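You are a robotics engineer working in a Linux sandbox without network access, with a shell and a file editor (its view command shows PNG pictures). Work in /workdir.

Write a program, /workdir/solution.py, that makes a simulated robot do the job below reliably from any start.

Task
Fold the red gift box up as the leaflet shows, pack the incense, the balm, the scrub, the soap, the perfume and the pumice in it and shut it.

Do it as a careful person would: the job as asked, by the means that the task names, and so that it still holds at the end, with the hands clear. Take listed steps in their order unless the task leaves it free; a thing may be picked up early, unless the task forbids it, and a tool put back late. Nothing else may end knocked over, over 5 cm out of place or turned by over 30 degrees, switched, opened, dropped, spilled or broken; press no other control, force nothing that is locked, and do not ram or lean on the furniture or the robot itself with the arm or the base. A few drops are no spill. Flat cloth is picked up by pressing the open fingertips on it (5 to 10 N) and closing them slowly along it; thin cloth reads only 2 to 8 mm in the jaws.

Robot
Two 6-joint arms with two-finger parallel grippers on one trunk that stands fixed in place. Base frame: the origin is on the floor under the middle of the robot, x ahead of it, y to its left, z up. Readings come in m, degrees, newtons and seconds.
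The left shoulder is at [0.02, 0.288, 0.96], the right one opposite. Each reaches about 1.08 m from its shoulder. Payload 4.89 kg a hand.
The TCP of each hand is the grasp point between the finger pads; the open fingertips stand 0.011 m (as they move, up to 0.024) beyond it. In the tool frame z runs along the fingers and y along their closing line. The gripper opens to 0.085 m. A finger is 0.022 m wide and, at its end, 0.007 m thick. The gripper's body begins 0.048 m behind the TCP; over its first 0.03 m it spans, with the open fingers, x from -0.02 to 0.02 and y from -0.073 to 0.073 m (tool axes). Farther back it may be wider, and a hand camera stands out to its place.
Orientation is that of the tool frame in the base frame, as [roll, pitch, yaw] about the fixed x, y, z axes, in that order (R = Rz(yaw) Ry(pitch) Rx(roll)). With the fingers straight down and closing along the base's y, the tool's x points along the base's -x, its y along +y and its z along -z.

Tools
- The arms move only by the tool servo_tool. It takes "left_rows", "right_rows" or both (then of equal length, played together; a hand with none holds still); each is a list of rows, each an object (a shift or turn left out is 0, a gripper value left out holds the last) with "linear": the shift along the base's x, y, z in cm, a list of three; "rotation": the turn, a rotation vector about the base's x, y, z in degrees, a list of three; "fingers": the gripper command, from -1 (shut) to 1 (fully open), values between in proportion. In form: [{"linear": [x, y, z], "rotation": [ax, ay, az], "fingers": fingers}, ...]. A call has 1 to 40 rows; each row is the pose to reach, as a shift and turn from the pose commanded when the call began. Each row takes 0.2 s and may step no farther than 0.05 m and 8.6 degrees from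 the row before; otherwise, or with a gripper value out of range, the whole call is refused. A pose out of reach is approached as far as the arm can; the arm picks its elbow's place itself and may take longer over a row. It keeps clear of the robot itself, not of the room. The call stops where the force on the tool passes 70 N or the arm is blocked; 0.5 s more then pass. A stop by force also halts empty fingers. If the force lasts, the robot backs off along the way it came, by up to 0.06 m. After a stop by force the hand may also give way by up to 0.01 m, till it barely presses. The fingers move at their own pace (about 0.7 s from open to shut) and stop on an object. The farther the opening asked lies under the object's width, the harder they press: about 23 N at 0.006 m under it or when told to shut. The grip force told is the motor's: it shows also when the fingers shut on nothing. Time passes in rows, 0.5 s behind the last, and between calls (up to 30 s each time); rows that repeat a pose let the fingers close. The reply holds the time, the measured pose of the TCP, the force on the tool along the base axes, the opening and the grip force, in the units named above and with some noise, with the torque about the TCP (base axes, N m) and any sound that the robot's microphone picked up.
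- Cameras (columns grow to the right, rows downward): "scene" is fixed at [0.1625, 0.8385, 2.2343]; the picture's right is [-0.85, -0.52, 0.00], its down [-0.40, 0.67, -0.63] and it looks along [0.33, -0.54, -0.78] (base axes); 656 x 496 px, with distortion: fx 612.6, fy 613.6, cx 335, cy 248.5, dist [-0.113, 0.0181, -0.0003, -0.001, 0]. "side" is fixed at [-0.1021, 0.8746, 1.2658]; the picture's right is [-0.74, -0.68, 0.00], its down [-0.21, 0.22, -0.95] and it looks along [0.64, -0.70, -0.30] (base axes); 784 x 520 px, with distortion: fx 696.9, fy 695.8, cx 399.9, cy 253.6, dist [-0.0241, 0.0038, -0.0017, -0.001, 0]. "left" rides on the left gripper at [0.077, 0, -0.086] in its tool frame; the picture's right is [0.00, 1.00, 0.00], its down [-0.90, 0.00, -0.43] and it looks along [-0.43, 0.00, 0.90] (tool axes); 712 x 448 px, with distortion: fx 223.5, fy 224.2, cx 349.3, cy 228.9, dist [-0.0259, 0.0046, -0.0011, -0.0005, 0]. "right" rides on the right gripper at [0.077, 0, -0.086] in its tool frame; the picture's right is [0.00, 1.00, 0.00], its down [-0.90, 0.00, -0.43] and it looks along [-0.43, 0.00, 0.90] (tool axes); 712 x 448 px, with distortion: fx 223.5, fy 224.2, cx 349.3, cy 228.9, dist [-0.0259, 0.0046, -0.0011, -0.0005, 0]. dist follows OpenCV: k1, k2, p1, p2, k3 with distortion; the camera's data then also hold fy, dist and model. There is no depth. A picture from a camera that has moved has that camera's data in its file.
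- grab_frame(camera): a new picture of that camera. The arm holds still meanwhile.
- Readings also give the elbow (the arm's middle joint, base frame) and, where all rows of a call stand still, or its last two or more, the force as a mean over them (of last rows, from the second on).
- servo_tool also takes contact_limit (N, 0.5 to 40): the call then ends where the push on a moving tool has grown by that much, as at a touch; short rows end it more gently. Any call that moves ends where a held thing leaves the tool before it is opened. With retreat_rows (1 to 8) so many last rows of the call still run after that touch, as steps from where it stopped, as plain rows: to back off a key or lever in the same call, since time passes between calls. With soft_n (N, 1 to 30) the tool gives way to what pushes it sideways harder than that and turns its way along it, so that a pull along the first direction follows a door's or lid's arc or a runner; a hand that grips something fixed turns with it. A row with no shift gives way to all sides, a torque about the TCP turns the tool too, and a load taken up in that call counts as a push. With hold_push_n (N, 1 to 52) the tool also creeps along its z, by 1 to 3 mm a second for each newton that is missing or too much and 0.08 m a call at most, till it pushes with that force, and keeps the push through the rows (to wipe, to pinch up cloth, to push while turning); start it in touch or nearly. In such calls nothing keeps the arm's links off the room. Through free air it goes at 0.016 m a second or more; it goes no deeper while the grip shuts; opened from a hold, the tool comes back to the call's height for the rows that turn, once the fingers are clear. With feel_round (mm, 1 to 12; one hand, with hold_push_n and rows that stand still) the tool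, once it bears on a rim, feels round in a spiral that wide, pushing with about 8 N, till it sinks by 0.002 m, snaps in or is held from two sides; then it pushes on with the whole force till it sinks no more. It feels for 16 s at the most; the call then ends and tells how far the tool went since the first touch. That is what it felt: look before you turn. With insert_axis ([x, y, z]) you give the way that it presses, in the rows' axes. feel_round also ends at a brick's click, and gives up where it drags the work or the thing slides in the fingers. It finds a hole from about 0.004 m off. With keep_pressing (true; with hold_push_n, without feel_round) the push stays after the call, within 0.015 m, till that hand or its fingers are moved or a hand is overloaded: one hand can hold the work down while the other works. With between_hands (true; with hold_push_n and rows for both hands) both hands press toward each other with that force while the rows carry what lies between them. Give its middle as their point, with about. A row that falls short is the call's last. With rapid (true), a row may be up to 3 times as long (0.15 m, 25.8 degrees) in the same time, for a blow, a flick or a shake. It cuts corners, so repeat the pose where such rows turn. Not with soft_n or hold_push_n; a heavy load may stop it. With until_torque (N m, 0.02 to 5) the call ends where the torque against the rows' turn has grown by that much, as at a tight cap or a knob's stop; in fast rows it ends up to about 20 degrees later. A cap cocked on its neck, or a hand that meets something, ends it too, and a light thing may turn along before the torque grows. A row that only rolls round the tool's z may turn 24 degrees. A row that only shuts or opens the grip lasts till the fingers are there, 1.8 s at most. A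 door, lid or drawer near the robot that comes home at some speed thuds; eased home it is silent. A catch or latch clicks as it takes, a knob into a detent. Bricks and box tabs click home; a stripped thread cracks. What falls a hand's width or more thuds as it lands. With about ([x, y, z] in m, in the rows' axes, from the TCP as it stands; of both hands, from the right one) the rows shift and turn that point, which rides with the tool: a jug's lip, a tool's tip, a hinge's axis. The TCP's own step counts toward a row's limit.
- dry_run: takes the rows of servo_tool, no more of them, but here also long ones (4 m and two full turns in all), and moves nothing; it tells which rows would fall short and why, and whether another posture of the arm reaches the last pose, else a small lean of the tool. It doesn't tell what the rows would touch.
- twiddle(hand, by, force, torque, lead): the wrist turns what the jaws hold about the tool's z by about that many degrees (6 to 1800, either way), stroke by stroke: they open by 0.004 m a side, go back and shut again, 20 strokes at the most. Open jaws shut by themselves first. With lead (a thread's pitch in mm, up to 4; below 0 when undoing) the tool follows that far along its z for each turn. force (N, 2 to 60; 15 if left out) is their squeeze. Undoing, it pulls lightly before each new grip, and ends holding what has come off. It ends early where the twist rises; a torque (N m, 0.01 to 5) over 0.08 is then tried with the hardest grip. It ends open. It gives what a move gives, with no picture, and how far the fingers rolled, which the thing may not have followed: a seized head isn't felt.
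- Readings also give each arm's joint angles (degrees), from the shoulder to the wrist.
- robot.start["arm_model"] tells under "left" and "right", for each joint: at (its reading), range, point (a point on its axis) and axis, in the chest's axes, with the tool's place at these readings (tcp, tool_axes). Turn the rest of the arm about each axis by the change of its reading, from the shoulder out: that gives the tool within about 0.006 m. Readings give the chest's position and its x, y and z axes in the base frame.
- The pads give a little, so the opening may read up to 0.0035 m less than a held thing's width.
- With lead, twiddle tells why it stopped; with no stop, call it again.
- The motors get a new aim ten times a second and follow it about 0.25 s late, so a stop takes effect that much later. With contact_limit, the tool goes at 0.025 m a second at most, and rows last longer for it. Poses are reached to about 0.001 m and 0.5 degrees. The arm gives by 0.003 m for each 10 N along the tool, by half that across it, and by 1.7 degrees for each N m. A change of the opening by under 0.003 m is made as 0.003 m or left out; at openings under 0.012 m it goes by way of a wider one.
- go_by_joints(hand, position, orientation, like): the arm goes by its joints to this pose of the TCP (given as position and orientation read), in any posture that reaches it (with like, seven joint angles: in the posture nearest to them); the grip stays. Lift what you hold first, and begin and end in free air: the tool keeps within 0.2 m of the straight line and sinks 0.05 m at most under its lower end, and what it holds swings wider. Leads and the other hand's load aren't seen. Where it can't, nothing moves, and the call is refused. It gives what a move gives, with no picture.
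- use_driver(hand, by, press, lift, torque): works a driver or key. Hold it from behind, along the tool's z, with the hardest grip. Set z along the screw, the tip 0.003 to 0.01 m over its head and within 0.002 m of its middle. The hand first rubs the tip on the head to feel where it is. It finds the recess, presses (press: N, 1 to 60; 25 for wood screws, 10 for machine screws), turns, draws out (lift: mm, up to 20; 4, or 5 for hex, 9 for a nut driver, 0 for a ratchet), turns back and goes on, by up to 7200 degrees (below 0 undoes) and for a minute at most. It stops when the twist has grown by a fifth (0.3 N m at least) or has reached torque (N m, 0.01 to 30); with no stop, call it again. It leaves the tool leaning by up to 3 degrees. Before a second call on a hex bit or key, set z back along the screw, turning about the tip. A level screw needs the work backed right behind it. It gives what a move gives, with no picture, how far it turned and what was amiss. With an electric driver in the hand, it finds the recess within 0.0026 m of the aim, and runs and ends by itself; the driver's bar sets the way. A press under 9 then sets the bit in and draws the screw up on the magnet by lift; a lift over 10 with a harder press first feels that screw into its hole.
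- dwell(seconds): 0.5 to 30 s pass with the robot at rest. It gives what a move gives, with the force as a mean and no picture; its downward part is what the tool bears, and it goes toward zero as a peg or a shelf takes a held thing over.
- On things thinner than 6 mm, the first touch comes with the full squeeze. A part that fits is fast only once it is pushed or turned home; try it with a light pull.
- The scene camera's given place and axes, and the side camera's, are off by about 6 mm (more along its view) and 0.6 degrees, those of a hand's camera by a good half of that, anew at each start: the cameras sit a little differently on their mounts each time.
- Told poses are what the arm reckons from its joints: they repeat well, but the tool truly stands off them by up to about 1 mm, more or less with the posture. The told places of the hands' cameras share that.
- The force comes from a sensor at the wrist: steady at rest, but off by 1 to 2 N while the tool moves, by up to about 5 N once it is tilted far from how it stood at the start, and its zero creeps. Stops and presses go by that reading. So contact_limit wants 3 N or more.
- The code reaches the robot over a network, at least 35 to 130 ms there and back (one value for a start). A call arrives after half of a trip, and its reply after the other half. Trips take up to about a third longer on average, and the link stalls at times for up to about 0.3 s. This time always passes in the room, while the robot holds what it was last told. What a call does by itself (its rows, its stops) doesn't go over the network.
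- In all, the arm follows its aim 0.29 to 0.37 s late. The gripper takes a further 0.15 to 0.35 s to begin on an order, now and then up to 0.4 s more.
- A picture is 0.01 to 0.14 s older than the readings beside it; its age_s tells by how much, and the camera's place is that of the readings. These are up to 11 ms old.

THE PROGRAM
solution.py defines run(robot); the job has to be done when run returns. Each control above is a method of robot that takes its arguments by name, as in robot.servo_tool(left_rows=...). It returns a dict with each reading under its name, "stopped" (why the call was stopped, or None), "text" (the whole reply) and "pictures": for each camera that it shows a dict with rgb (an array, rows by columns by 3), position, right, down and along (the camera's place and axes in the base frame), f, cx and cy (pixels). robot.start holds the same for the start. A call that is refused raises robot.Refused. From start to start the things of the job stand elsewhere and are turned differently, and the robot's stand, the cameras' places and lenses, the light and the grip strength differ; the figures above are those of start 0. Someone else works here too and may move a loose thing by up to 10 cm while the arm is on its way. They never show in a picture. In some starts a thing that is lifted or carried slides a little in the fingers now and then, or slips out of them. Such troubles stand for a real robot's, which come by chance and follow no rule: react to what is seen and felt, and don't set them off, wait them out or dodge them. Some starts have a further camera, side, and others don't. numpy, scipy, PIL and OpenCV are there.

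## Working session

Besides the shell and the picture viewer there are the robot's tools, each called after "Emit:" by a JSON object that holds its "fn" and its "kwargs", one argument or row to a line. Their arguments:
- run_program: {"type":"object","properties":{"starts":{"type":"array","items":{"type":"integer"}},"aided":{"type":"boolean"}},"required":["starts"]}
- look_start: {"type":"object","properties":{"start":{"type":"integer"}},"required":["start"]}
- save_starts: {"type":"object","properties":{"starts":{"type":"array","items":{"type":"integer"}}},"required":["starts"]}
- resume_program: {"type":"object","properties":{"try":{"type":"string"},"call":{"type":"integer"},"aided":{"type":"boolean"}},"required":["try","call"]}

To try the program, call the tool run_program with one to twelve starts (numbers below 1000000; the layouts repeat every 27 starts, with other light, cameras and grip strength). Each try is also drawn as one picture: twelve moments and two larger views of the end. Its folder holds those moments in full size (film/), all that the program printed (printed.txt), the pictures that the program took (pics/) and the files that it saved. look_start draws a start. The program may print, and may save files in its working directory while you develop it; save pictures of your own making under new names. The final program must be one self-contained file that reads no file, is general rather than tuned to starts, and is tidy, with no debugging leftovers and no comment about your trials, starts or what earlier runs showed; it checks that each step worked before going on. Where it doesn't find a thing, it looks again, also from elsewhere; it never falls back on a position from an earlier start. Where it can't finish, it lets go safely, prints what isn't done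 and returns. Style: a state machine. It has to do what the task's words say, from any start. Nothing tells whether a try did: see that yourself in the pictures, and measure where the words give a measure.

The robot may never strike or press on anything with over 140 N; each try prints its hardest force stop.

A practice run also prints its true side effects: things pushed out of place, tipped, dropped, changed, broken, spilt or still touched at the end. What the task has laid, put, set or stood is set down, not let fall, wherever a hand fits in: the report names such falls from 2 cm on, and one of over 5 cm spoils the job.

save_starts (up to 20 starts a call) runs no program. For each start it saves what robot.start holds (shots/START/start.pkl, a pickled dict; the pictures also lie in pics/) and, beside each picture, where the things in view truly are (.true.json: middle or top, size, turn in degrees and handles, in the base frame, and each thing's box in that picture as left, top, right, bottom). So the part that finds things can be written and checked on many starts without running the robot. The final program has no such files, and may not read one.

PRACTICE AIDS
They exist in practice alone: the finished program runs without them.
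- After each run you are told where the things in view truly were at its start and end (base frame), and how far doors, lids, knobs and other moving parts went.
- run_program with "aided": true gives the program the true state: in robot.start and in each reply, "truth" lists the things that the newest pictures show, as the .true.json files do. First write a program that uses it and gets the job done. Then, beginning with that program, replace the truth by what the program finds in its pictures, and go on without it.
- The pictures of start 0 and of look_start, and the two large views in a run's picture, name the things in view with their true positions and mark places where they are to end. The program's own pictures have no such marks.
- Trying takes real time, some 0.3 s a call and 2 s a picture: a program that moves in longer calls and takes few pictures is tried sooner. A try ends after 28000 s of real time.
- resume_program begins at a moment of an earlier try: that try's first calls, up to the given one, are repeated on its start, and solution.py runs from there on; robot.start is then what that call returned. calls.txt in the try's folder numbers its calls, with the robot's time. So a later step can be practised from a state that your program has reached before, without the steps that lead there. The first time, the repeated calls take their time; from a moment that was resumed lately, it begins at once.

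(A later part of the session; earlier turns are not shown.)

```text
truly, at the start (base frame, m): red gift box middle [0.759, -0.079, 0.741], turned 180.0 degrees; incense middle [0.832, 0.234, 0.751], turned 176.0 degrees; red gift box inside top [0.758, -0.08, 0.743], turned 180.0 degrees; balm middle [0.958, 0.229, 0.751], turned 142.0 degrees; scrub middle [0.768, 0.16, 0.751], turned 143.0 degrees; soap middle [0.728, -0.611, 0.75], turned 157.0 degrees; perfume middle [0.709, -0.472, 0.751], turned 85.0 degrees; pumice middle [0.809, -0.472, 0.749], turned -106.0 degrees; red gift box right front ear middle [0.633, 0.03, 0.741], turned to -0.0 degrees (shut 90.0, open 0.0); red gift box right lid wing middle [0.641, -0.288, 0.741], turned to 0.0 degrees (shut 90.0, open 0.0); red gift box inner wall middle [0.76, 0.083, 0.741], turned to -0.0 degrees (shut 90.0, open 0.0); red gift box wall top middle [0.759, 0.056, 0.741], turned to -0.0 degrees (shut 90.0, open 0.0); red gift box front wall middle [0.759, 0.028, 0.741], turned to -0.0 degrees (shut 90.0, open 0.0); red gift box right side middle [0.632, -0.078, 0.741], turned to 0.0 degrees (shut 90.0, open 0.0); red gift box lid flap middle [0.756, -0.382, 0.741], turned to 0.0 degrees (shut 90.0, open 0.0); red gift box lid middle [0.757, -0.286, 0.741], turned to 0.0 degrees (shut 90.0, open 0.0)
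truly, at the end (base frame, m): red gift box middle [0.702, 0.04, 0.741], turned -180.0 degrees; incense middle [0.757, 0.019, 0.754], turned 0.0 degrees; red gift box inside top [0.702, 0.039, 0.743], turned -180.0 degrees; balm middle [0.702, 0.011, 0.754], turned -38.0 degrees; scrub middle [0.648, 0.019, 0.754], turned -37.0 degrees; soap middle [0.751, 0.077, 0.753], turned -90.0 degrees; perfume middle [0.702, 0.072, 0.754], turned 90.0 degrees; pumice middle [0.653, 0.075, 0.752], turned -91.0 degrees; red gift box wall top middle [0.702, 0.119, 0.791], turned to 89.6 degrees (shut 90.0, open 0.0); red gift box front wall middle [0.702, 0.122, 0.766], turned to 89.4 degrees (shut 90.0, open 0.0); red gift box lid flap middle [0.702, 0.111, 0.77], turned to 86.9 degrees (shut 90.0, open 0.0); red gift box inner wall middle [0.702, 0.115, 0.766], turned to 89.6 degrees (shut 90.0, open 0.0); red gift box left front ear middle [0.773, 0.119, 0.765], turned to 89.6 degrees (shut 90.0, open 0.0); red gift box right front ear middle [0.629, 0.119, 0.766], turned to 89.6 degrees (shut 90.0, open 0.0)
truly, parts that move: red gift box right front ear turns from 90 (shut) to 0 (open) degrees: -0 at the start, -34.2 to 167.2 on the way, 89.6 at the end; red gift box right lid wing turns from 90 (shut) to 0 (open) degrees: 0 at the start, 0 to 172 on the way, 90.7 at the end; red gift box inner wall turns from 90 (shut) to 0 (open) degrees: -0 at the start, -0 to 110.8 on the way, 89.6 at the end; red gift box wall top turns from 90 (shut) to 0 (open) degrees: -0 at the start, -0.2 to 94.9 on the way, 89.6 at the end; red gift box front wall turns from 90 (shut) to 0 (open) degrees: -0 at the start, -0.1 to 90.7 on the way, 89.4 at the end; red gift box right side turns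 from 90 (shut) to 0 (open) degrees: 0 at the start, 0 to 149 on the way, 89.4 at the end; red gift box lid flap turns from 90 (shut) to 0 (open) degrees: 0 at the start, 0 to 105.7 on the way, 86.9 at the end; red gift box lid turns from 90 (shut) to 0 (open) degrees: 0 at the start, -0.7 to 92.7 on the way, 92.7 at the end
Trouble in moving things out of the box's way: the incense is not between the fingers
Trouble in raising the back wall: the box lies away from its place
Done: the box is folded, packed and shut.

start 262: the program ran to its end; ended at 1010 s after 431 calls; force stops 0; side effects: none; picture: runs/066_start262/film.png
truly, at the start (base frame, m): red gift box middle [0.827, 0.004, 0.741], turned 166.0 degrees; incense middle [0.992, 0.246, 0.751], turned 44.0 degrees; red gift box inside top [0.827, 0.003, 0.743], turned 166.0 degrees; balm middle [0.643, 0.414, 0.751], turned 149.0 degrees; scrub middle [0.787, 0.406, 0.751], turned 14.0 degrees; soap middle [0.794, -0.378, 0.75], turned 30.0 degrees; perfume middle [0.871, -0.474, 0.751], turned -130.0 degrees; pumice middle [0.678, -0.383, 0.749], turned -122.0 degrees; red gift box right lid wing middle [0.663, -0.171, 0.741], turned to 0.0 degrees (shut 90.0, open 0.0); red gift box lid flap middle [0.753, -0.29, 0.741], turned to 0.0 degrees (shut 90.0, open 0.0); red gift box right front ear middle [0.731, 0.139, 0.741], turned to -0.0 degrees (shut 90.0, open 0.0); red gift box lid middle [0.777, -0.197, 0.741], turned to 0.0 degrees (shut 90.0, open 0.0); red gift box right back ear middle [0.679, -0.067, 0.741], turned to 0.0 degrees (shut 90.0, open 0.0); red gift box right side middle [0.705, 0.035, 0.741], turned to 0.0 degrees (shut 90.0, open 0.0); red gift box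 back wall middle [0.801, -0.099, 0.741], turned to -0.0 degrees (shut 90.0, open 0.0); red gift box inner wall middle [0.867, 0.161, 0.741], turned to -0.0 degrees (shut 90.0, open 0.0)
truly, at the end (base frame, m): red gift box middle [0.701, 0.04, 0.741], turned -180.0 degrees; incense middle [0.755, 0.018, 0.754], turned -135.0 degrees; red gift box inside top [0.701, 0.038, 0.743], turned -180.0 degrees; balm middle [0.7, 0.01, 0.754], turned -31.0 degrees; scrub middle [0.646, 0.018, 0.754], turned -166.0 degrees; soap middle [0.75, 0.074, 0.753], turned 89.0 degrees; perfume middle [0.701, 0.071, 0.754], turned -90.0 degrees; pumice middle [0.652, 0.075, 0.752], turned -90.0 degrees; red gift box wall top middle [0.701, 0.119, 0.79], turned to 91.3 degrees (shut 90.0, open 0.0); red gift box front wall middle [0.701, 0.122, 0.766], turned to 89.4 degrees (shut 90.0, open 0.0); red gift box lid flap middle [0.701, 0.11, 0.77], turned to 86.9 degrees (shut 90.0, open 0.0); red gift box inner wall middle [0.701, 0.115, 0.766], turned to 87.9 degrees (shut 90.0, open 0.0); red gift box left front ear middle [0.773, 0.119, 0.765], turned to 89.6 degrees (shut 90.0, open 0.0); red gift box right front ear middle [0.629, 0.118, 0.766], turned to 89.6 degrees (shut 90.0, open 0.0)
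truly, parts that move: red gift box right lid wing turns from 90 (shut) to 0 (open) degrees: 0 at the start, 0 to 172 on the way, 90.4 at the end; red gift box lid flap turns from 90 (shut) to 0 (open) degrees: 0 at the start, 0 to 104.1 on the way, 86.9 at the end; red gift box right front ear turns from 90 (shut) to 0 (open) degrees: -0 at the start, -32.8 to 167.6 on the way, 89.6 at the end; red gift box lid turns from 90 (shut) to 0 (open) degrees: 0 at the start, -0.8 to 92.7 on the way, 92.7 at the end; red gift box right back ear turns from 90 (shut) to 0 (open) degrees: 0 at the start, -32.8 to 167.8 on the way, 89.4 at the end; red gift box right side turns from 90 (shut) to 0 (open) degrees: 0 at the start, 0 to 148.6 on the way, 89.6 at the end; red gift box back wall turns from 90 (shut) to 0 (open) degrees: -0 at the start, -0 to 90.5 on the way, 87.4 at the end; red gift box inner wall turns from 90 (shut) to 0 (open) degrees: -0 at the start, -0 to 110.6 on the way, 87.9 at the end
Done: the box is folded, packed and shut.

start 263: the program ran to its end; ended at 1182 s after 499 calls; force stops 0; side effects: none; picture: runs/066_start263/film.png
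truly, at the start (base frame, m): red gift box middle [0.836, -0.113, 0.741], turned 138.0 degrees; incense middle [0.972, 0.343, 0.751], turned -54.0 degrees; red gift box inside top [0.834, -0.114, 0.743], turned 138.0 degrees; balm middle [0.887, 0.324, 0.751], turned -111.0 degrees; scrub middle [0.757, 0.288, 0.751], turned -94.0 degrees; soap middle [0.857, -0.429, 0.75], turned -8.0 degrees; perfume middle [0.804, -0.508, 0.751], turned 154.0 degrees; pumice middle [1.029, -0.258, 0.749], turned -88.0 degrees; red gift box lid flap middle [0.632, -0.338, 0.741], turned to 0.0 degrees (shut 90.0, open 0.0); red gift box right lid wing middle [0.609, -0.192, 0.741], turned to 0.0 degrees (shut 90.0, open 0.0); red gift box lid middle [0.697, -0.267, 0.741], turned to -0.0 degrees (shut 90.0, open 0.0); red gift box right back ear middle [0.671, -0.107, 0.741], turned to 0.0 degrees (shut 90.0, open 0.0); red gift box left lid wing middle [0.781, -0.347, 0.741], turned to 0.0 degrees (shut 90.0, open 0.0); red gift box back wall middle [0.764, -0.192, 0.741], turned to -0.0 degrees (shut 90.0, open 0.0); red gift box left back ear middle [0.858, -0.276, 0.741], turned to 0.0 degrees (shut 90.0, open 0.0)
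truly, at the end (base frame, m): red gift box middle [0.753, 0.039, 0.741], turned 180.0 degrees; incense middle [0.805, 0.017, 0.754], turned 126.0 degrees; red gift box inside top [0.753, 0.038, 0.743], turned 180.0 degrees; balm middle [0.753, 0.009, 0.754], turned 68.0 degrees; scrub middle [0.697, 0.018, 0.754], turned 84.0 degrees; soap middle [0.802, 0.075, 0.753], turned 90.0 degrees; perfume middle [0.752, 0.072, 0.754], turned -91.0 degrees; pumice middle [0.704, 0.073, 0.752], turned 90.0 degrees; red gift box wall top middle [0.753, 0.118, 0.791], turned to 89.6 degrees (shut 90.0, open 0.0); red gift box front wall middle [0.753, 0.121, 0.766], turned to 89.4 degrees (shut 90.0, open 0.0); red gift box lid flap middle [0.753, 0.11, 0.77], turned to 86.9 degrees (shut 90.0, open 0.0); red gift box right front ear middle [0.681, 0.118, 0.766], turned to 89.6 degrees (shut 90.0, open 0.0); red gift box inner wall middle [0.753, 0.114, 0.766], turned to 89.6 degrees (shut 90.0, open 0.0); red gift box left front ear middle [0.825, 0.117, 0.766], turned to 89.6 degrees (shut 90.0, open 0.0)
truly, parts that move: red gift box lid flap turns from 90 (shut) to 0 (open) degrees: 0 at the start, 0 to 101.3 on the way, 86.9 at the end; red gift box right lid wing turns from 90 (shut) to 0 (open) degrees: 0 at the start, 0 to 172 on the way, 91.5 at the end; red gift box lid turns from 90 (shut) to 0 (open) degrees: -0 at the start, -0.8 to 92.7 on the way, 92.7 at the end; red gift box right back ear turns from 90 (shut) to 0 (open) degrees: 0 at the start, -30 to 167.3 on the way, 89.4 at the end; red gift box left lid wing turns from 90 (shut) to 0 (open) degrees: 0 at the start, 0 to 172 on the way, 91 at the end; red gift box back wall turns from 90 (shut) to 0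 (open) degrees: -0 at the start, -0.1 to 90.5 on the way, 87.4 at the end; red gift box left back ear turns from 90 (shut) to 0 (open) degrees: 0 at the start, -20.4 to 168.1 on the way, 89.5 at the end; red gift box right side turns from 90 (shut) to 0 (open) degrees: 0 at the start, -0.1 to 147.9 on the way, 89.5 at the end
Trouble in raising the back wall: the box lies away from its place
Done: the box is folded, packed and shut.

start 264: the program ran to its end; ended at 1202 s after 518 calls; force stops 0; side effects: none; picture: runs/066_start264/film.png
truly, at the start (base frame, m): red gift box middle [0.784, 0.067, 0.741], turned -166.0 degrees; incense middle [0.75, 0.321, 0.751], turned 31.0 degrees; red gift box inside top [0.785, 0.065, 0.743], turned -166.0 degrees; balm middle [0.901, 0.314, 0.751], turned 108.0 degrees; scrub middle [0.762, 0.442, 0.751], turned 33.0 degrees; soap middle [0.71, -0.313, 0.75], turned -97.0 degrees; perfume middle [0.839, -0.331, 0.751], turned -43.0 degrees; pumice middle [0.842, -0.442, 0.749], turned 107.0 degrees; red gift box right lid wing middle [0.723, -0.166, 0.741], turned to 0.0 degrees (shut 90.0, open 0.0); red gift box inner wall middle [0.745, 0.223, 0.741], turned to -0.0 degrees (shut 90.0, open 0.0); red gift box right back ear middle [0.687, -0.066, 0.741], turned to 0.0 degrees (shut 90.0, open 0.0); red gift box wall top middle [0.752, 0.197, 0.741], turned to -0.0 degrees (shut 90.0, open 0.0); red gift box lid flap middle [0.857, -0.228, 0.741], turned to 0.0 degrees (shut 90.0, open 0.0); red gift box front wall middle [0.759, 0.17, 0.741], turned to -0.0 degrees (shut 90.0, open 0.0); red gift box lid middle [0.834, -0.135, 0.741], turned to 0.0 degrees (shut 90.0, open 0.0); red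 gift box right front ear middle [0.636, 0.14, 0.741], turned to -0.0 degrees (shut 90.0, open 0.0)
truly, at the end (base frame, m): red gift box middle [0.754, 0.04, 0.741], turned 180.0 degrees; incense middle [0.807, 0.016, 0.754], turned -174.0 degrees; red gift box inside top [0.754, 0.038, 0.743], turned 180.0 degrees; balm middle [0.754, 0.009, 0.754], turned -79.0 degrees; scrub middle [0.699, 0.017, 0.754], turned -147.0 degrees; soap middle [0.805, 0.075, 0.753], turned -91.0 degrees; perfume middle [0.756, 0.07, 0.754], turned 89.0 degrees; pumice middle [0.707, 0.076, 0.752], turned -91.0 degrees; red gift box wall top middle [0.755, 0.118, 0.79], turned to 91.2 degrees (shut 90.0, open 0.0); red gift box front wall middle [0.755, 0.121, 0.766], turned to 89.4 degrees (shut 90.0, open 0.0); red gift box right front ear middle [0.682, 0.118, 0.766], turned to 89.6 degrees (shut 90.0, open 0.0); red gift box lid flap middle [0.755, 0.11, 0.77], turned to 86.9 degrees (shut 90.0, open 0.0); red gift box inner wall middle [0.755, 0.114, 0.766], turned to 87.9 degrees (shut 90.0, open 0.0); red gift box left front ear middle [0.827, 0.118, 0.766], turned to 89.6 degrees (shut 90.0, open 0.0)
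truly, parts that move: red gift box right lid wing turns from 90 (shut) to 0 (open) degrees: 0 at the start, 0 to 172 on the way, 91.5 at the end; red gift box inner wall turns from 90 (shut) to 0 (open) degrees: -0 at the start, -0 to 110.7 on the way, 87.9 at the end; red gift box right back ear turns from 90 (shut) to 0 (open) degrees: 0 at the start, -32.3 to 166.4 on the way, 89.4 at the end; red gift box wall top turns from 90 (shut) to 0 (open) degrees: -0 at the start, -0 to 95.1 on the way, 91.2 at the end; red gift box lid flap turns from 90 (shut) to 0 (open) degrees: 0 at the start, 0 to 105.7 on the way, 86.9 at the end; red gift box front wall turns from 90 (shut) to 0 (open) degrees: -0 at the start, -0 to 91.1 on the way, 89.4 at the end; red gift box lid turns from 90 (shut) to 0 (open) degrees: 0 at the start, -0.7 to 92.7 on the way, 92.7 at the end; red gift box right front ear turns from 90 (shut) to 0 (open) degrees: -0 at the start, -32.4 to 167.7 on the way, 89.6 at the end
Trouble in moving things out of the box's way: the perfume is not between the fingers
Trouble in packing the six things: stopped in row 2 (left hand): the held thing left the tool; the commanded pose is now the measured one
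Done: the box is folded, packed and shut.

start 265: the program ran to its end; ended at 1073 s after 462 calls; force stops 0; side effects: none; picture: runs/066_start265/film.png
truly, at the start (base frame, m): red gift box middle [0.747, -0.129, 0.741], turned 147.0 degrees; incense middle [0.851, 0.198, 0.751], turned 19.0 degrees; red gift box inside top [0.746, -0.13, 0.743], turned 147.0 degrees; balm middle [0.672, 0.179, 0.751], turned -76.0 degrees; scrub middle [0.925, 0.093, 0.751], turned 23.0 degrees; soap middle [0.74, -0.522, 0.75], turned 115.0 degrees; perfume middle [0.867, -0.381, 0.751], turned 138.0 degrees; pumice middle [0.902, -0.523, 0.749], turned -99.0 degrees; red gift box right front ear middle [0.699, 0.03, 0.741], turned to -0.0 degrees (shut 90.0, open 0.0); red gift box right side middle [0.641, -0.061, 0.741], turned to 0.0 degrees (shut 90.0, open 0.0); red gift box wall top middle [0.82, -0.016, 0.741], turned to -0.0 degrees (shut 90.0, open 0.0); red gift box front wall middle [0.805, -0.039, 0.741], turned to -0.0 degrees (shut 90.0, open 0.0); red gift box inner wall middle [0.834, 0.007, 0.741], turned to -0.0 degrees (shut 90.0, open 0.0); red gift box right back ear middle [0.584, -0.15, 0.741], turned to 0.0 degrees (shut 90.0, open 0.0); door middle [-0.05, -0.772, 0.999], turned to 0.0 degrees (shut 0.0, open 100.0); red gift box back wall middle [0.69, -0.218, 0.741], turned to -0.0 degrees (shut 90.0, open 0.0)
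truly, at the end (base frame, m): red gift box middle [0.702, 0.041, 0.741], turned 180.0 degrees; incense middle [0.759, 0.019, 0.754], turned -161.0 degrees; red gift box inside top [0.702, 0.039, 0.743], turned 180.0 degrees; balm middle [0.702, 0.011, 0.754], turned 103.0 degrees; scrub middle [0.649, 0.019, 0.754], turned -157.0 degrees; soap middle [0.751, 0.076, 0.753], turned -90.0 degrees; perfume middle [0.701, 0.073, 0.754], turned -90.0 degrees; pumice middle [0.652, 0.075, 0.752], turned -90.0 degrees; red gift box wall top middle [0.702, 0.119, 0.79], turned to 92.0 degrees (shut 90.0, open 0.0); red gift box front wall middle [0.702, 0.123, 0.766], turned to 89.4 degrees (shut 90.0, open 0.0); red gift box lid flap middle [0.702, 0.111, 0.77], turned to 86.8 degrees (shut 90.0, open 0.0); red gift box inner wall middle [0.702, 0.116, 0.766], turned to 87.1 degrees (shut 90.0, open 0.0); red gift box left front ear middle [0.774, 0.119, 0.766], turned to 89.6 degrees (shut 90.0, open 0.0); red gift box right front ear middle [0.629, 0.119, 0.766], turned to 89.6 degrees (shut 90.0, open 0.0)
truly, parts that move: red gift box right front ear turns from 90 (shut) to 0 (open) degrees: -0 at the start, -34.8 to 166.7 on the way, 89.6 at the end; red gift box right side turns from 90 (shut) to 0 (open) degrees: 0 at the start, 0 to 149.2 on the way, 89.7 at the end; red gift box wall top turns from 90 (shut) to 0 (open) degrees: -0 at the start, -0 to 94.9 on the way, 92 at the end; red gift box front wall turns from 90 (shut) to 0 (open) degrees: -0 at the start, -0.1 to 90.8 on the way, 89.4 at the end; red gift box inner wall turns from 90 (shut) to 0 (open) degrees: -0 at the start, -0 to 111.1 on the way, 87.1 at the end; red gift box right back ear turns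 from 90 (shut) to 0 (open) degrees: 0 at the start, -34.7 to 166.3 on the way, 89.4 at the end; door turns from 0 (shut) to 100 (open) degrees: 0 at the start, 0 to 0 on the way, 0 at the end; red gift box back wall turns from 90 (shut) to 0 (open) degrees: -0 at the start, -0.1 to 90.5 on the way, 87.4 at the end
Done: the box is folded, packed and shut.

start 266: the program ran to its end; ended at 1089 s after 471 calls; force stops 0; side effects: none; picture: runs/066_start266/film.png
truly, at the start (base frame, m): red gift box middle [0.829, 0.105, 0.741], turned 160.0 degrees; incense middle [0.774, 0.347, 0.751], turned -160.0 degrees; red gift box inside top [0.828, 0.103, 0.743], turned 160.0 degrees; balm middle [1.056, 0.421, 0.751], turned -161.0 degrees; scrub middle [0.963, 0.375, 0.751], turned 1.0 degrees; soap middle [0.788, -0.381, 0.75], turned -81.0 degrees; perfume middle [0.681, -0.384, 0.751], turned 118.0 degrees; pumice middle [0.759, -0.277, 0.749], turned 38.0 degrees; red gift box right lid wing middle [0.646, -0.052, 0.741], turned to 0.0 degrees (shut 90.0, open 0.0); red gift box lid flap middle [0.722, -0.18, 0.741], turned to 0.0 degrees (shut 90.0, open 0.0); red gift box lid middle [0.756, -0.089, 0.741], turned to 0.0 degrees (shut 90.0, open 0.0); red gift box right back ear middle [0.674, 0.05, 0.741], turned to 0.0 degrees (shut 90.0, open 0.0); red gift box right front ear middle [0.748, 0.25, 0.741], turned to -0.0 degrees (shut 90.0, open 0.0); red gift box right side middle [0.71, 0.149, 0.741], turned to 0.0 degrees (shut 90.0, open 0.0); red gift box back wall middle [0.791, 0.005, 0.741], turned to 0.0 degrees (shut 90.0, open 0.0); red gift box left lid wing middle [0.863, -0.133, 0.741], turned to 0.0 degrees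 (shut 90.0, open 0.0)
truly, at the end (base frame, m): red gift box middle [0.754, 0.04, 0.741], turned 180.0 degrees; incense middle [0.809, 0.017, 0.754], turned 19.0 degrees; red gift box inside top [0.754, 0.038, 0.743], turned 180.0 degrees; balm middle [0.753, 0.009, 0.754], turned -147.0 degrees; scrub middle [0.701, 0.018, 0.754], turned -180.0 degrees; soap middle [0.804, 0.076, 0.753], turned 89.0 degrees; perfume middle [0.756, 0.073, 0.754], turned -91.0 degrees; pumice middle [0.706, 0.075, 0.752], turned 89.0 degrees; red gift box wall top middle [0.754, 0.119, 0.79], turned to 90.8 degrees (shut 90.0, open 0.0); red gift box front wall middle [0.754, 0.122, 0.766], turned to 89.4 degrees (shut 90.0, open 0.0); red gift box right front ear middle [0.682, 0.119, 0.766], turned to 89.6 degrees (shut 90.0, open 0.0); red gift box lid flap middle [0.754, 0.11, 0.77], turned to 86.9 degrees (shut 90.0, open 0.0); red gift box inner wall middle [0.754, 0.115, 0.766], turned to 88.4 degrees (shut 90.0, open 0.0); red gift box left front ear middle [0.826, 0.118, 0.766], turned to 89.6 degrees (shut 90.0, open 0.0)
truly, parts that move: red gift box right lid wing turns from 90 (shut) to 0 (open) degrees: 0 at the start, 0 to 172 on the way, 90.9 at the end; red gift box lid flap turns from 90 (shut) to 0 (open) degrees: 0 at the start, 0 to 105 on the way, 86.9 at the end; red gift box lid turns from 90 (shut) to 0 (open) degrees: 0 at the start, -0.7 to 92.7 on the way, 92.7 at the end; red gift box right back ear turns from 90 (shut) to 0 (open) degrees: 0 at the start, -32.7 to 166.9 on the way, 89.4 at the end; red gift box right front ear turns from 90 (shut) to 0 (open) degrees: -0 at the start, -32.7 to 168 on the way, 89.6 at the end; red gift box right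 side turns from 90 (shut) to 0 (open) degrees: 0 at the start, 0 to 148.6 on the way, 89.5 at the end; red gift box back wall turns from 90 (shut) to 0 (open) degrees: 0 at the start, -0.1 to 90.5 on the way, 87.4 at the end; red gift box left lid wing turns from 90 (shut) to 0 (open) degrees: 0 at the start, 0 to 172 on the way, 90.8 at the end
Done: the box is folded, packed and shut.

start 267: the program ran to its end; ended at 1252 s after 552 calls; force stops 0; side effects: none; picture: runs/066_start267/film.png
truly, at the start (base frame, m): red gift box middle [0.795, 0.016, 0.741], turned -178.0 degrees; incense middle [0.791, 0.279, 0.751], turned -53.0 degrees; red gift box inside top [0.795, 0.014, 0.743], turned -178.0 degrees; balm middle [0.696, 0.303, 0.751], turned 175.0 degrees; scrub middle [0.634, 0.177, 0.751], turned -42.0 degrees; soap middle [0.676, -0.51, 0.75], turned -139.0 degrees; perfume middle [0.621, -0.307, 0.751], turned -76.0 degrees; pumice middle [0.885, -0.464, 0.749], turned 39.0 degrees; red gift box right lid wing middle [0.686, -0.198, 0.741], turned to 0.0 degrees (shut 90.0, open 0.0); red gift box lid flap middle [0.804, -0.288, 0.741], turned to 0.0 degrees (shut 90.0, open 0.0); red gift box lid middle [0.801, -0.191, 0.741], turned to 0.0 degrees (shut 90.0, open 0.0); red gift box right front ear middle [0.666, 0.12, 0.741], turned to -0.0 degrees (shut 90.0, open 0.0); red gift box right back ear middle [0.672, -0.093, 0.741], turned to 0.0 degrees (shut 90.0, open 0.0); red gift box back wall middle [0.798, -0.09, 0.741], turned to -0.0 degrees (shut 90.0, open 0.0); red gift box right side middle [0.669, 0.012, 0.741], turned to 0.0 degrees (shut 90.0, open 0.0); red gift box left lid wing middle [0.917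, -0.191, 0.741], turned to 0.0 degrees (shut 90.0, open 0.0)
truly, at the end (base frame, m): red gift box middle [0.7, 0.041, 0.741], turned 180.0 degrees; incense middle [0.755, 0.017, 0.754], turned 126.0 degrees; red gift box inside top [0.7, 0.039, 0.743], turned 180.0 degrees; balm middle [0.699, 0.01, 0.754], turned -5.0 degrees; scrub middle [0.647, 0.018, 0.754], turned 135.0 degrees; soap middle [0.75, 0.074, 0.753], turned -90.0 degrees; perfume middle [0.7, 0.071, 0.754], turned 89.0 degrees; pumice middle [0.65, 0.073, 0.752], turned 90.0 degrees; red gift box wall top middle [0.701, 0.119, 0.791], turned to 89.2 degrees (shut 90.0, open 0.0); red gift box front wall middle [0.701, 0.123, 0.766], turned to 89.4 degrees (shut 90.0, open 0.0); red gift box lid flap middle [0.701, 0.111, 0.77], turned to 87.0 degrees (shut 90.0, open 0.0); red gift box inner wall middle [0.701, 0.115, 0.767], turned to 89.9 degrees (shut 90.0, open 0.0); red gift box left front ear middle [0.773, 0.119, 0.766], turned to 89.6 degrees (shut 90.0, open 0.0); red gift box right front ear middle [0.628, 0.119, 0.766], turned to 89.6 degrees (shut 90.0, open 0.0)
truly, parts that move: red gift box right lid wing turns from 90 (shut) to 0 (open) degrees: 0 at the start, 0 to 172 on the way, 90.3 at the end; red gift box lid flap turns from 90 (shut) to 0 (open) degrees: 0 at the start, 0 to 106.6 on the way, 87 at the end; red gift box lid turns from 90 (shut) to 0 (open) degrees: 0 at the start, -0.8 to 92.6 on the way, 92.6 at the end; red gift box right front ear turns from 90 (shut) to 0 (open) degrees: -0 at the start, -35.6 to 166.8 on the way, 89.6 at the end; red gift box right back ear turns from 90 (shut) to 0 (open) degrees: 0 at the start, -35.6 to 166.2 on the way,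 89.4 at the end; red gift box back wall turns from 90 (shut) to 0 (open) degrees: -0 at the start, -0.1 to 90.5 on the way, 87.4 at the end; red gift box right side turns from 90 (shut) to 0 (open) degrees: 0 at the start, 0 to 149.4 on the way, 89.5 at the end; red gift box left lid wing turns from 90 (shut) to 0 (open) degrees: 0 at the start, 0 to 172 on the way, 91.9 at the end
Trouble in raising the back wall: the box lies away from its place
Trouble in packing the six things: stopped in row 2 (right hand): the held thing left the tool; the commanded pose is now the measured one
Trouble in packing the six things: the pumice is not between the fingers
Done: the box is folded, packed and shut.

start 268: the program ran to its end; ended at 1154 s after 503 calls; force stops 0; side effects: none; picture: runs/066_start268/film.png
truly, at the start (base frame, m): red gift box middle [0.815, -0.097, 0.741], turned 153.0 degrees; incense middle [0.734, 0.22, 0.751], turned 165.0 degrees; red gift box inside top [0.814, -0.099, 0.743], turned 153.0 degrees; balm middle [0.943, 0.264, 0.751], turned -53.0 degrees; scrub middle [0.929, 0.174, 0.751], turned -58.0 degrees; soap middle [0.99, -0.26, 0.75], turned 109.0 degrees; perfume middle [0.717, -0.54, 0.751], turned 100.0 degrees; pumice middle [0.895, -0.466, 0.749], turned 67.0 degrees; red gift box right lid wing middle [0.617, -0.234, 0.741], turned to 0.0 degrees (shut 90.0, open 0.0); red gift box lid flap middle [0.679, -0.369, 0.741], turned to 0.0 degrees (shut 90.0, open 0.0); red gift box lid middle [0.722, -0.283, 0.741], turned to 0.0 degrees (shut 90.0, open 0.0); red gift box right back ear middle [0.655, -0.135, 0.741], turned to 0.0 degrees (shut 90.0, open 0.0); red gift box back wall middle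 [0.767, -0.192, 0.741], turned to -0.0 degrees (shut 90.0, open 0.0); red gift box left lid wing middle [0.824, -0.337, 0.741], turned to 0.0 degrees (shut 90.0, open 0.0); red gift box left back ear middle [0.88, -0.248, 0.741], turned to 0.0 degrees (shut 90.0, open 0.0); red gift box right side middle [0.702, -0.041, 0.741], turned to 0.0 degrees (shut 90.0, open 0.0)
truly, at the end (base frame, m): red gift box middle [0.753, 0.041, 0.741], turned 180.0 degrees; incense middle [0.806, 0.02, 0.754], turned -16.0 degrees; red gift box inside top [0.753, 0.039, 0.743], turned 180.0 degrees; balm middle [0.752, 0.011, 0.754], turned 127.0 degrees; scrub middle [0.697, 0.019, 0.754], turned 122.0 degrees; soap middle [0.802, 0.077, 0.753], turned -91.0 degrees; perfume middle [0.752, 0.075, 0.754], turned -90.0 degrees; pumice middle [0.703, 0.075, 0.752], turned 90.0 degrees; red gift box wall top middle [0.754, 0.119, 0.79], turned to 91.2 degrees (shut 90.0, open 0.0); red gift box front wall middle [0.754, 0.123, 0.766], turned to 89.4 degrees (shut 90.0, open 0.0); red gift box lid flap middle [0.754, 0.111, 0.77], turned to 86.9 degrees (shut 90.0, open 0.0); red gift box right front ear middle [0.681, 0.119, 0.766], turned to 89.6 degrees (shut 90.0, open 0.0); red gift box inner wall middle [0.754, 0.115, 0.766], turned to 88.0 degrees (shut 90.0, open 0.0); red gift box left front ear middle [0.825, 0.119, 0.765], turned to 89.6 degrees (shut 90.0, open 0.0)
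truly, parts that move: red gift box right lid wing turns from 90 (shut) to 0 (open) degrees: 0 at the start, 0 to 172 on the way, 90.1 at the end; red gift box lid flap turns from 90 (shut) to 0 (open) degrees: 0 at the start, 0 to 104.5 on the way, 86.9 at the end; red gift box lid turns from 90 (shut) to 0 (open) degrees: 0 at the start, -0.8 to 92.7 on the way, 92.7 at the end; red gift box right back ear turns from 90 (shut) to 0 (open) degrees: 0 at the start, -29.9 to 167.1 on the way, 89.4 at the end; red gift box back wall turns from 90 (shut) to 0 (open) degrees: -0 at the start, -0.1 to 90.5 on the way, 87.4 at the end; red gift box left lid wing turns from 90 (shut) to 0 (open) degrees: 0 at the start, 0 to 172 on the way, 91.4 at the end; red gift box left back ear turns from 90 (shut) to 0 (open) degrees: 0 at the start, -22.2 to 168.6 on the way, 89.5 at the end; red gift box right side turns from 90 (shut) to 0 (open) degrees: 0 at the start, 0 to 147.9 on the way, 89.6 at the end
Trouble in packing the six things: stopped in row 11 (right hand): the held thing left the tool; the commanded pose is now the measured one
Done: the box is folded, packed and shut.

start 276: the program ran to its end; ended at 1127 s after 479 calls; force stops 0; side effects: none; picture: runs/066_start276/film.png
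truly, at the start (base frame, m): red gift box middle [0.77, 0.029, 0.741], turned -174.0 degrees; incense middle [0.711, 0.275, 0.751], turned -124.0 degrees; red gift box inside top [0.77, 0.027, 0.743], turned -174.0 degrees; balm middle [0.9, 0.316, 0.751], turned -28.0 degrees; scrub middle [0.995, 0.362, 0.751], turned -37.0 degrees; soap middle [0.997, -0.175, 0.75], turned -170.0 degrees; perfume middle [0.829, -0.348, 0.751], turned -114.0 degrees; pumice middle [0.94, -0.325, 0.749], turned 89.0 degrees; red gift box right lid wing middle [0.676, -0.192, 0.741], turned to 0.0 degrees (shut 90.0, open 0.0); red gift box right back ear middle [0.655, -0.089, 0.741], turned to 0.0 degrees (shut 90.0, open 0.0); red gift box lid middle [0.79, -0.177, 0.741], turned to 0.0 degrees (shut 90.0, open 0.0); red gift box right front ear middle [0.633, 0.123, 0.741], turned to -0.0 degrees (shut 90.0, open 0.0); red gift box lid flap middle [0.8, -0.273, 0.741], turned to 0.0 degrees (shut 90.0, open 0.0); red gift box back wall middle [0.78, -0.077, 0.741], turned to -0.0 degrees (shut 90.0, open 0.0); red gift box inner wall middle [0.753, 0.19, 0.741], turned to -0.0 degrees (shut 90.0, open 0.0); red gift box wall top middle [0.756, 0.162, 0.741], turned to -0.0 degrees (shut 90.0, open 0.0)
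truly, at the end (base frame, m): red gift box middle [0.755, 0.041, 0.741], turned -180.0 degrees; incense middle [0.809, 0.018, 0.754], turned 56.0 degrees; red gift box inside top [0.755, 0.039, 0.743], turned -180.0 degrees; balm middle [0.753, 0.01, 0.754], turned 152.0 degrees; scrub middle [0.7, 0.018, 0.754], turned 143.0 degrees; soap middle [0.803, 0.076, 0.753], turned -91.0 degrees; perfume middle [0.754, 0.072, 0.754], turned -90.0 degrees; pumice middle [0.705, 0.074, 0.752], turned 90.0 degrees; red gift box wall top middle [0.755, 0.12, 0.79], turned to 91.0 degrees (shut 90.0, open 0.0); red gift box front wall middle [0.755, 0.123, 0.766], turned to 89.4 degrees (shut 90.0, open 0.0); red gift box lid flap middle [0.755, 0.111, 0.77], turned to 86.9 degrees (shut 90.0, open 0.0); red gift box right front ear middle [0.682, 0.119, 0.766], turned to 89.6 degrees (shut 90.0, open 0.0); red gift box inner wall middle [0.755, 0.116, 0.766], turned to 88.1 degrees (shut 90.0, open 0.0); red gift box left front ear middle [0.827, 0.119, 0.766], turned to 89.6 degrees (shut 90.0, open 0.0)
truly, parts that move: red gift box right lid wing turns from 90 (shut) to 0 (open) degrees: 0 at the start, 0 to 172 on the way, 90.3 at the end; red gift box right back ear turns from 90 (shut) to 0 (open) degrees: 0 at the start, -29.4 to 167.2 on the way, 89.4 at the end; red gift box lid turns from 90 (shut) to 0 (open) degrees: 0 at the start, -0.8 to 92.7 on the way, 92.7 at the end; red gift box right front ear turns from 90 (shut) to 0 (open) degrees: -0 at the start, -29.4 to 166.6 on the way, 89.6 at the end; red gift box lid flap turns from 90 (shut) to 0 (open) degrees: 0 at the start, 0 to 105.3 on the way, 86.9 at the end; red gift box back wall turns from 90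 (shut) to 0 (open) degrees: -0 at the start, -0.1 to 90.5 on the way, 87.4 at the end; red gift box inner wall turns from 90 (shut) to 0 (open) degrees: -0 at the start, -0 to 110.9 on the way, 88.1 at the end; red gift box wall top turns from 90 (shut) to 0 (open) degrees: -0 at the start, -0 to 94.8 on the way, 91 at the end
Done: the box is folded, packed and shut.
```

View /workdir/runs/066_start267/film.png

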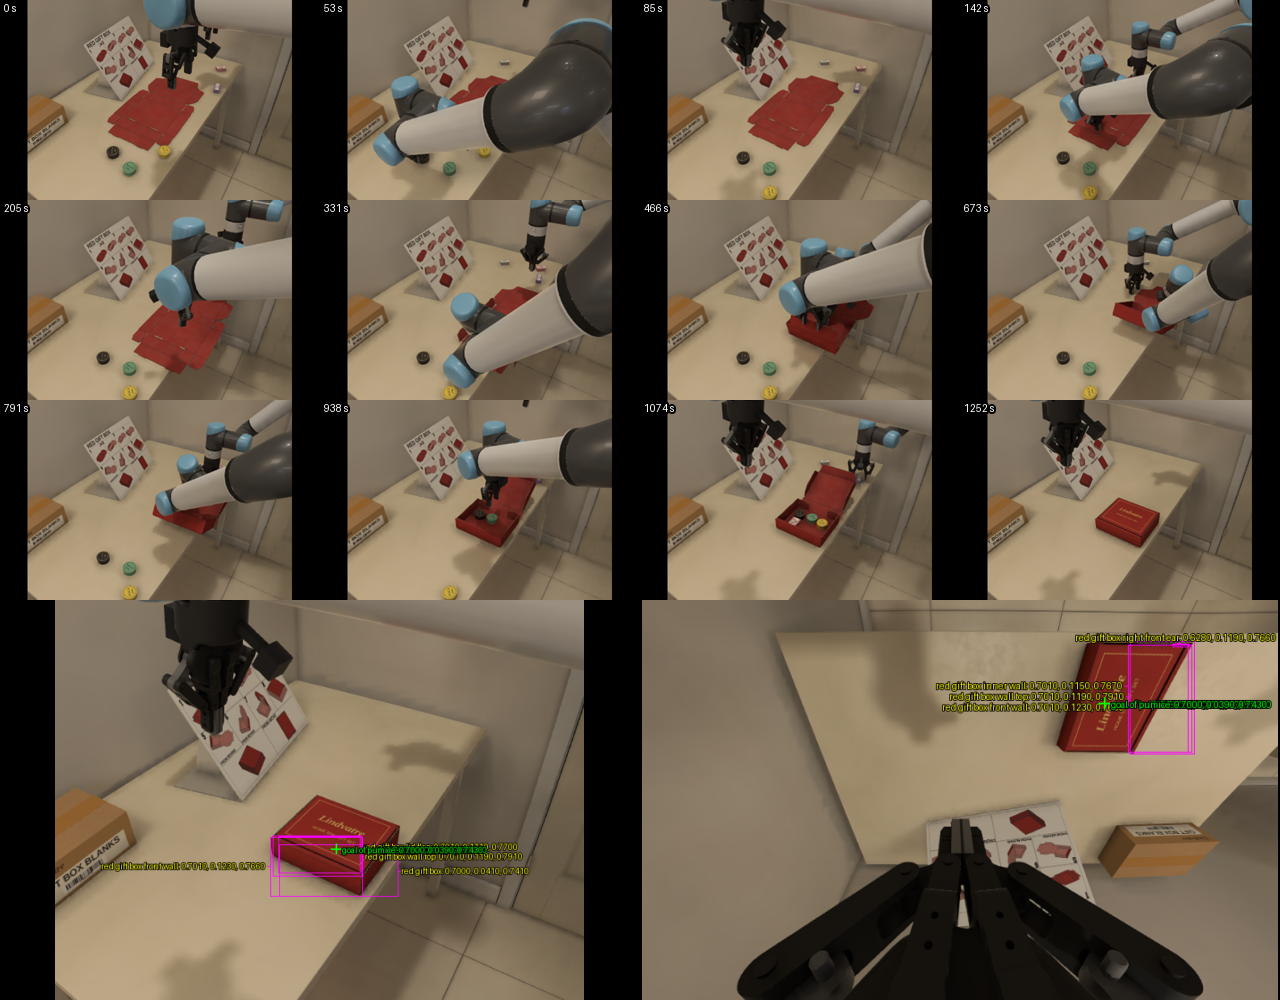

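```bash
cd /workdir && cmp solution.py runs/066_start276/solution.py && cmp solution.py bak/solution_066.py && echo identical; awk 'length>120' solution.py | wc -l; grep -c "dev only\|truth\|pickle\|open(\|TODO" solution.py; grep -n "print(" solution.py | cut -c1-110
```

```text
identical
0
0
1505:        print("Trouble in %s: %s" % (STATES[state], trouble))
1511:            print("Not done: %s. Packed: %s." % ("; ".join(pending), ", ".join(self.packed) or "nothing")
1522:            print("Trouble in letting go: %s" % trouble)
1868:        print("Done: the box is folded, packed and shut.")
```

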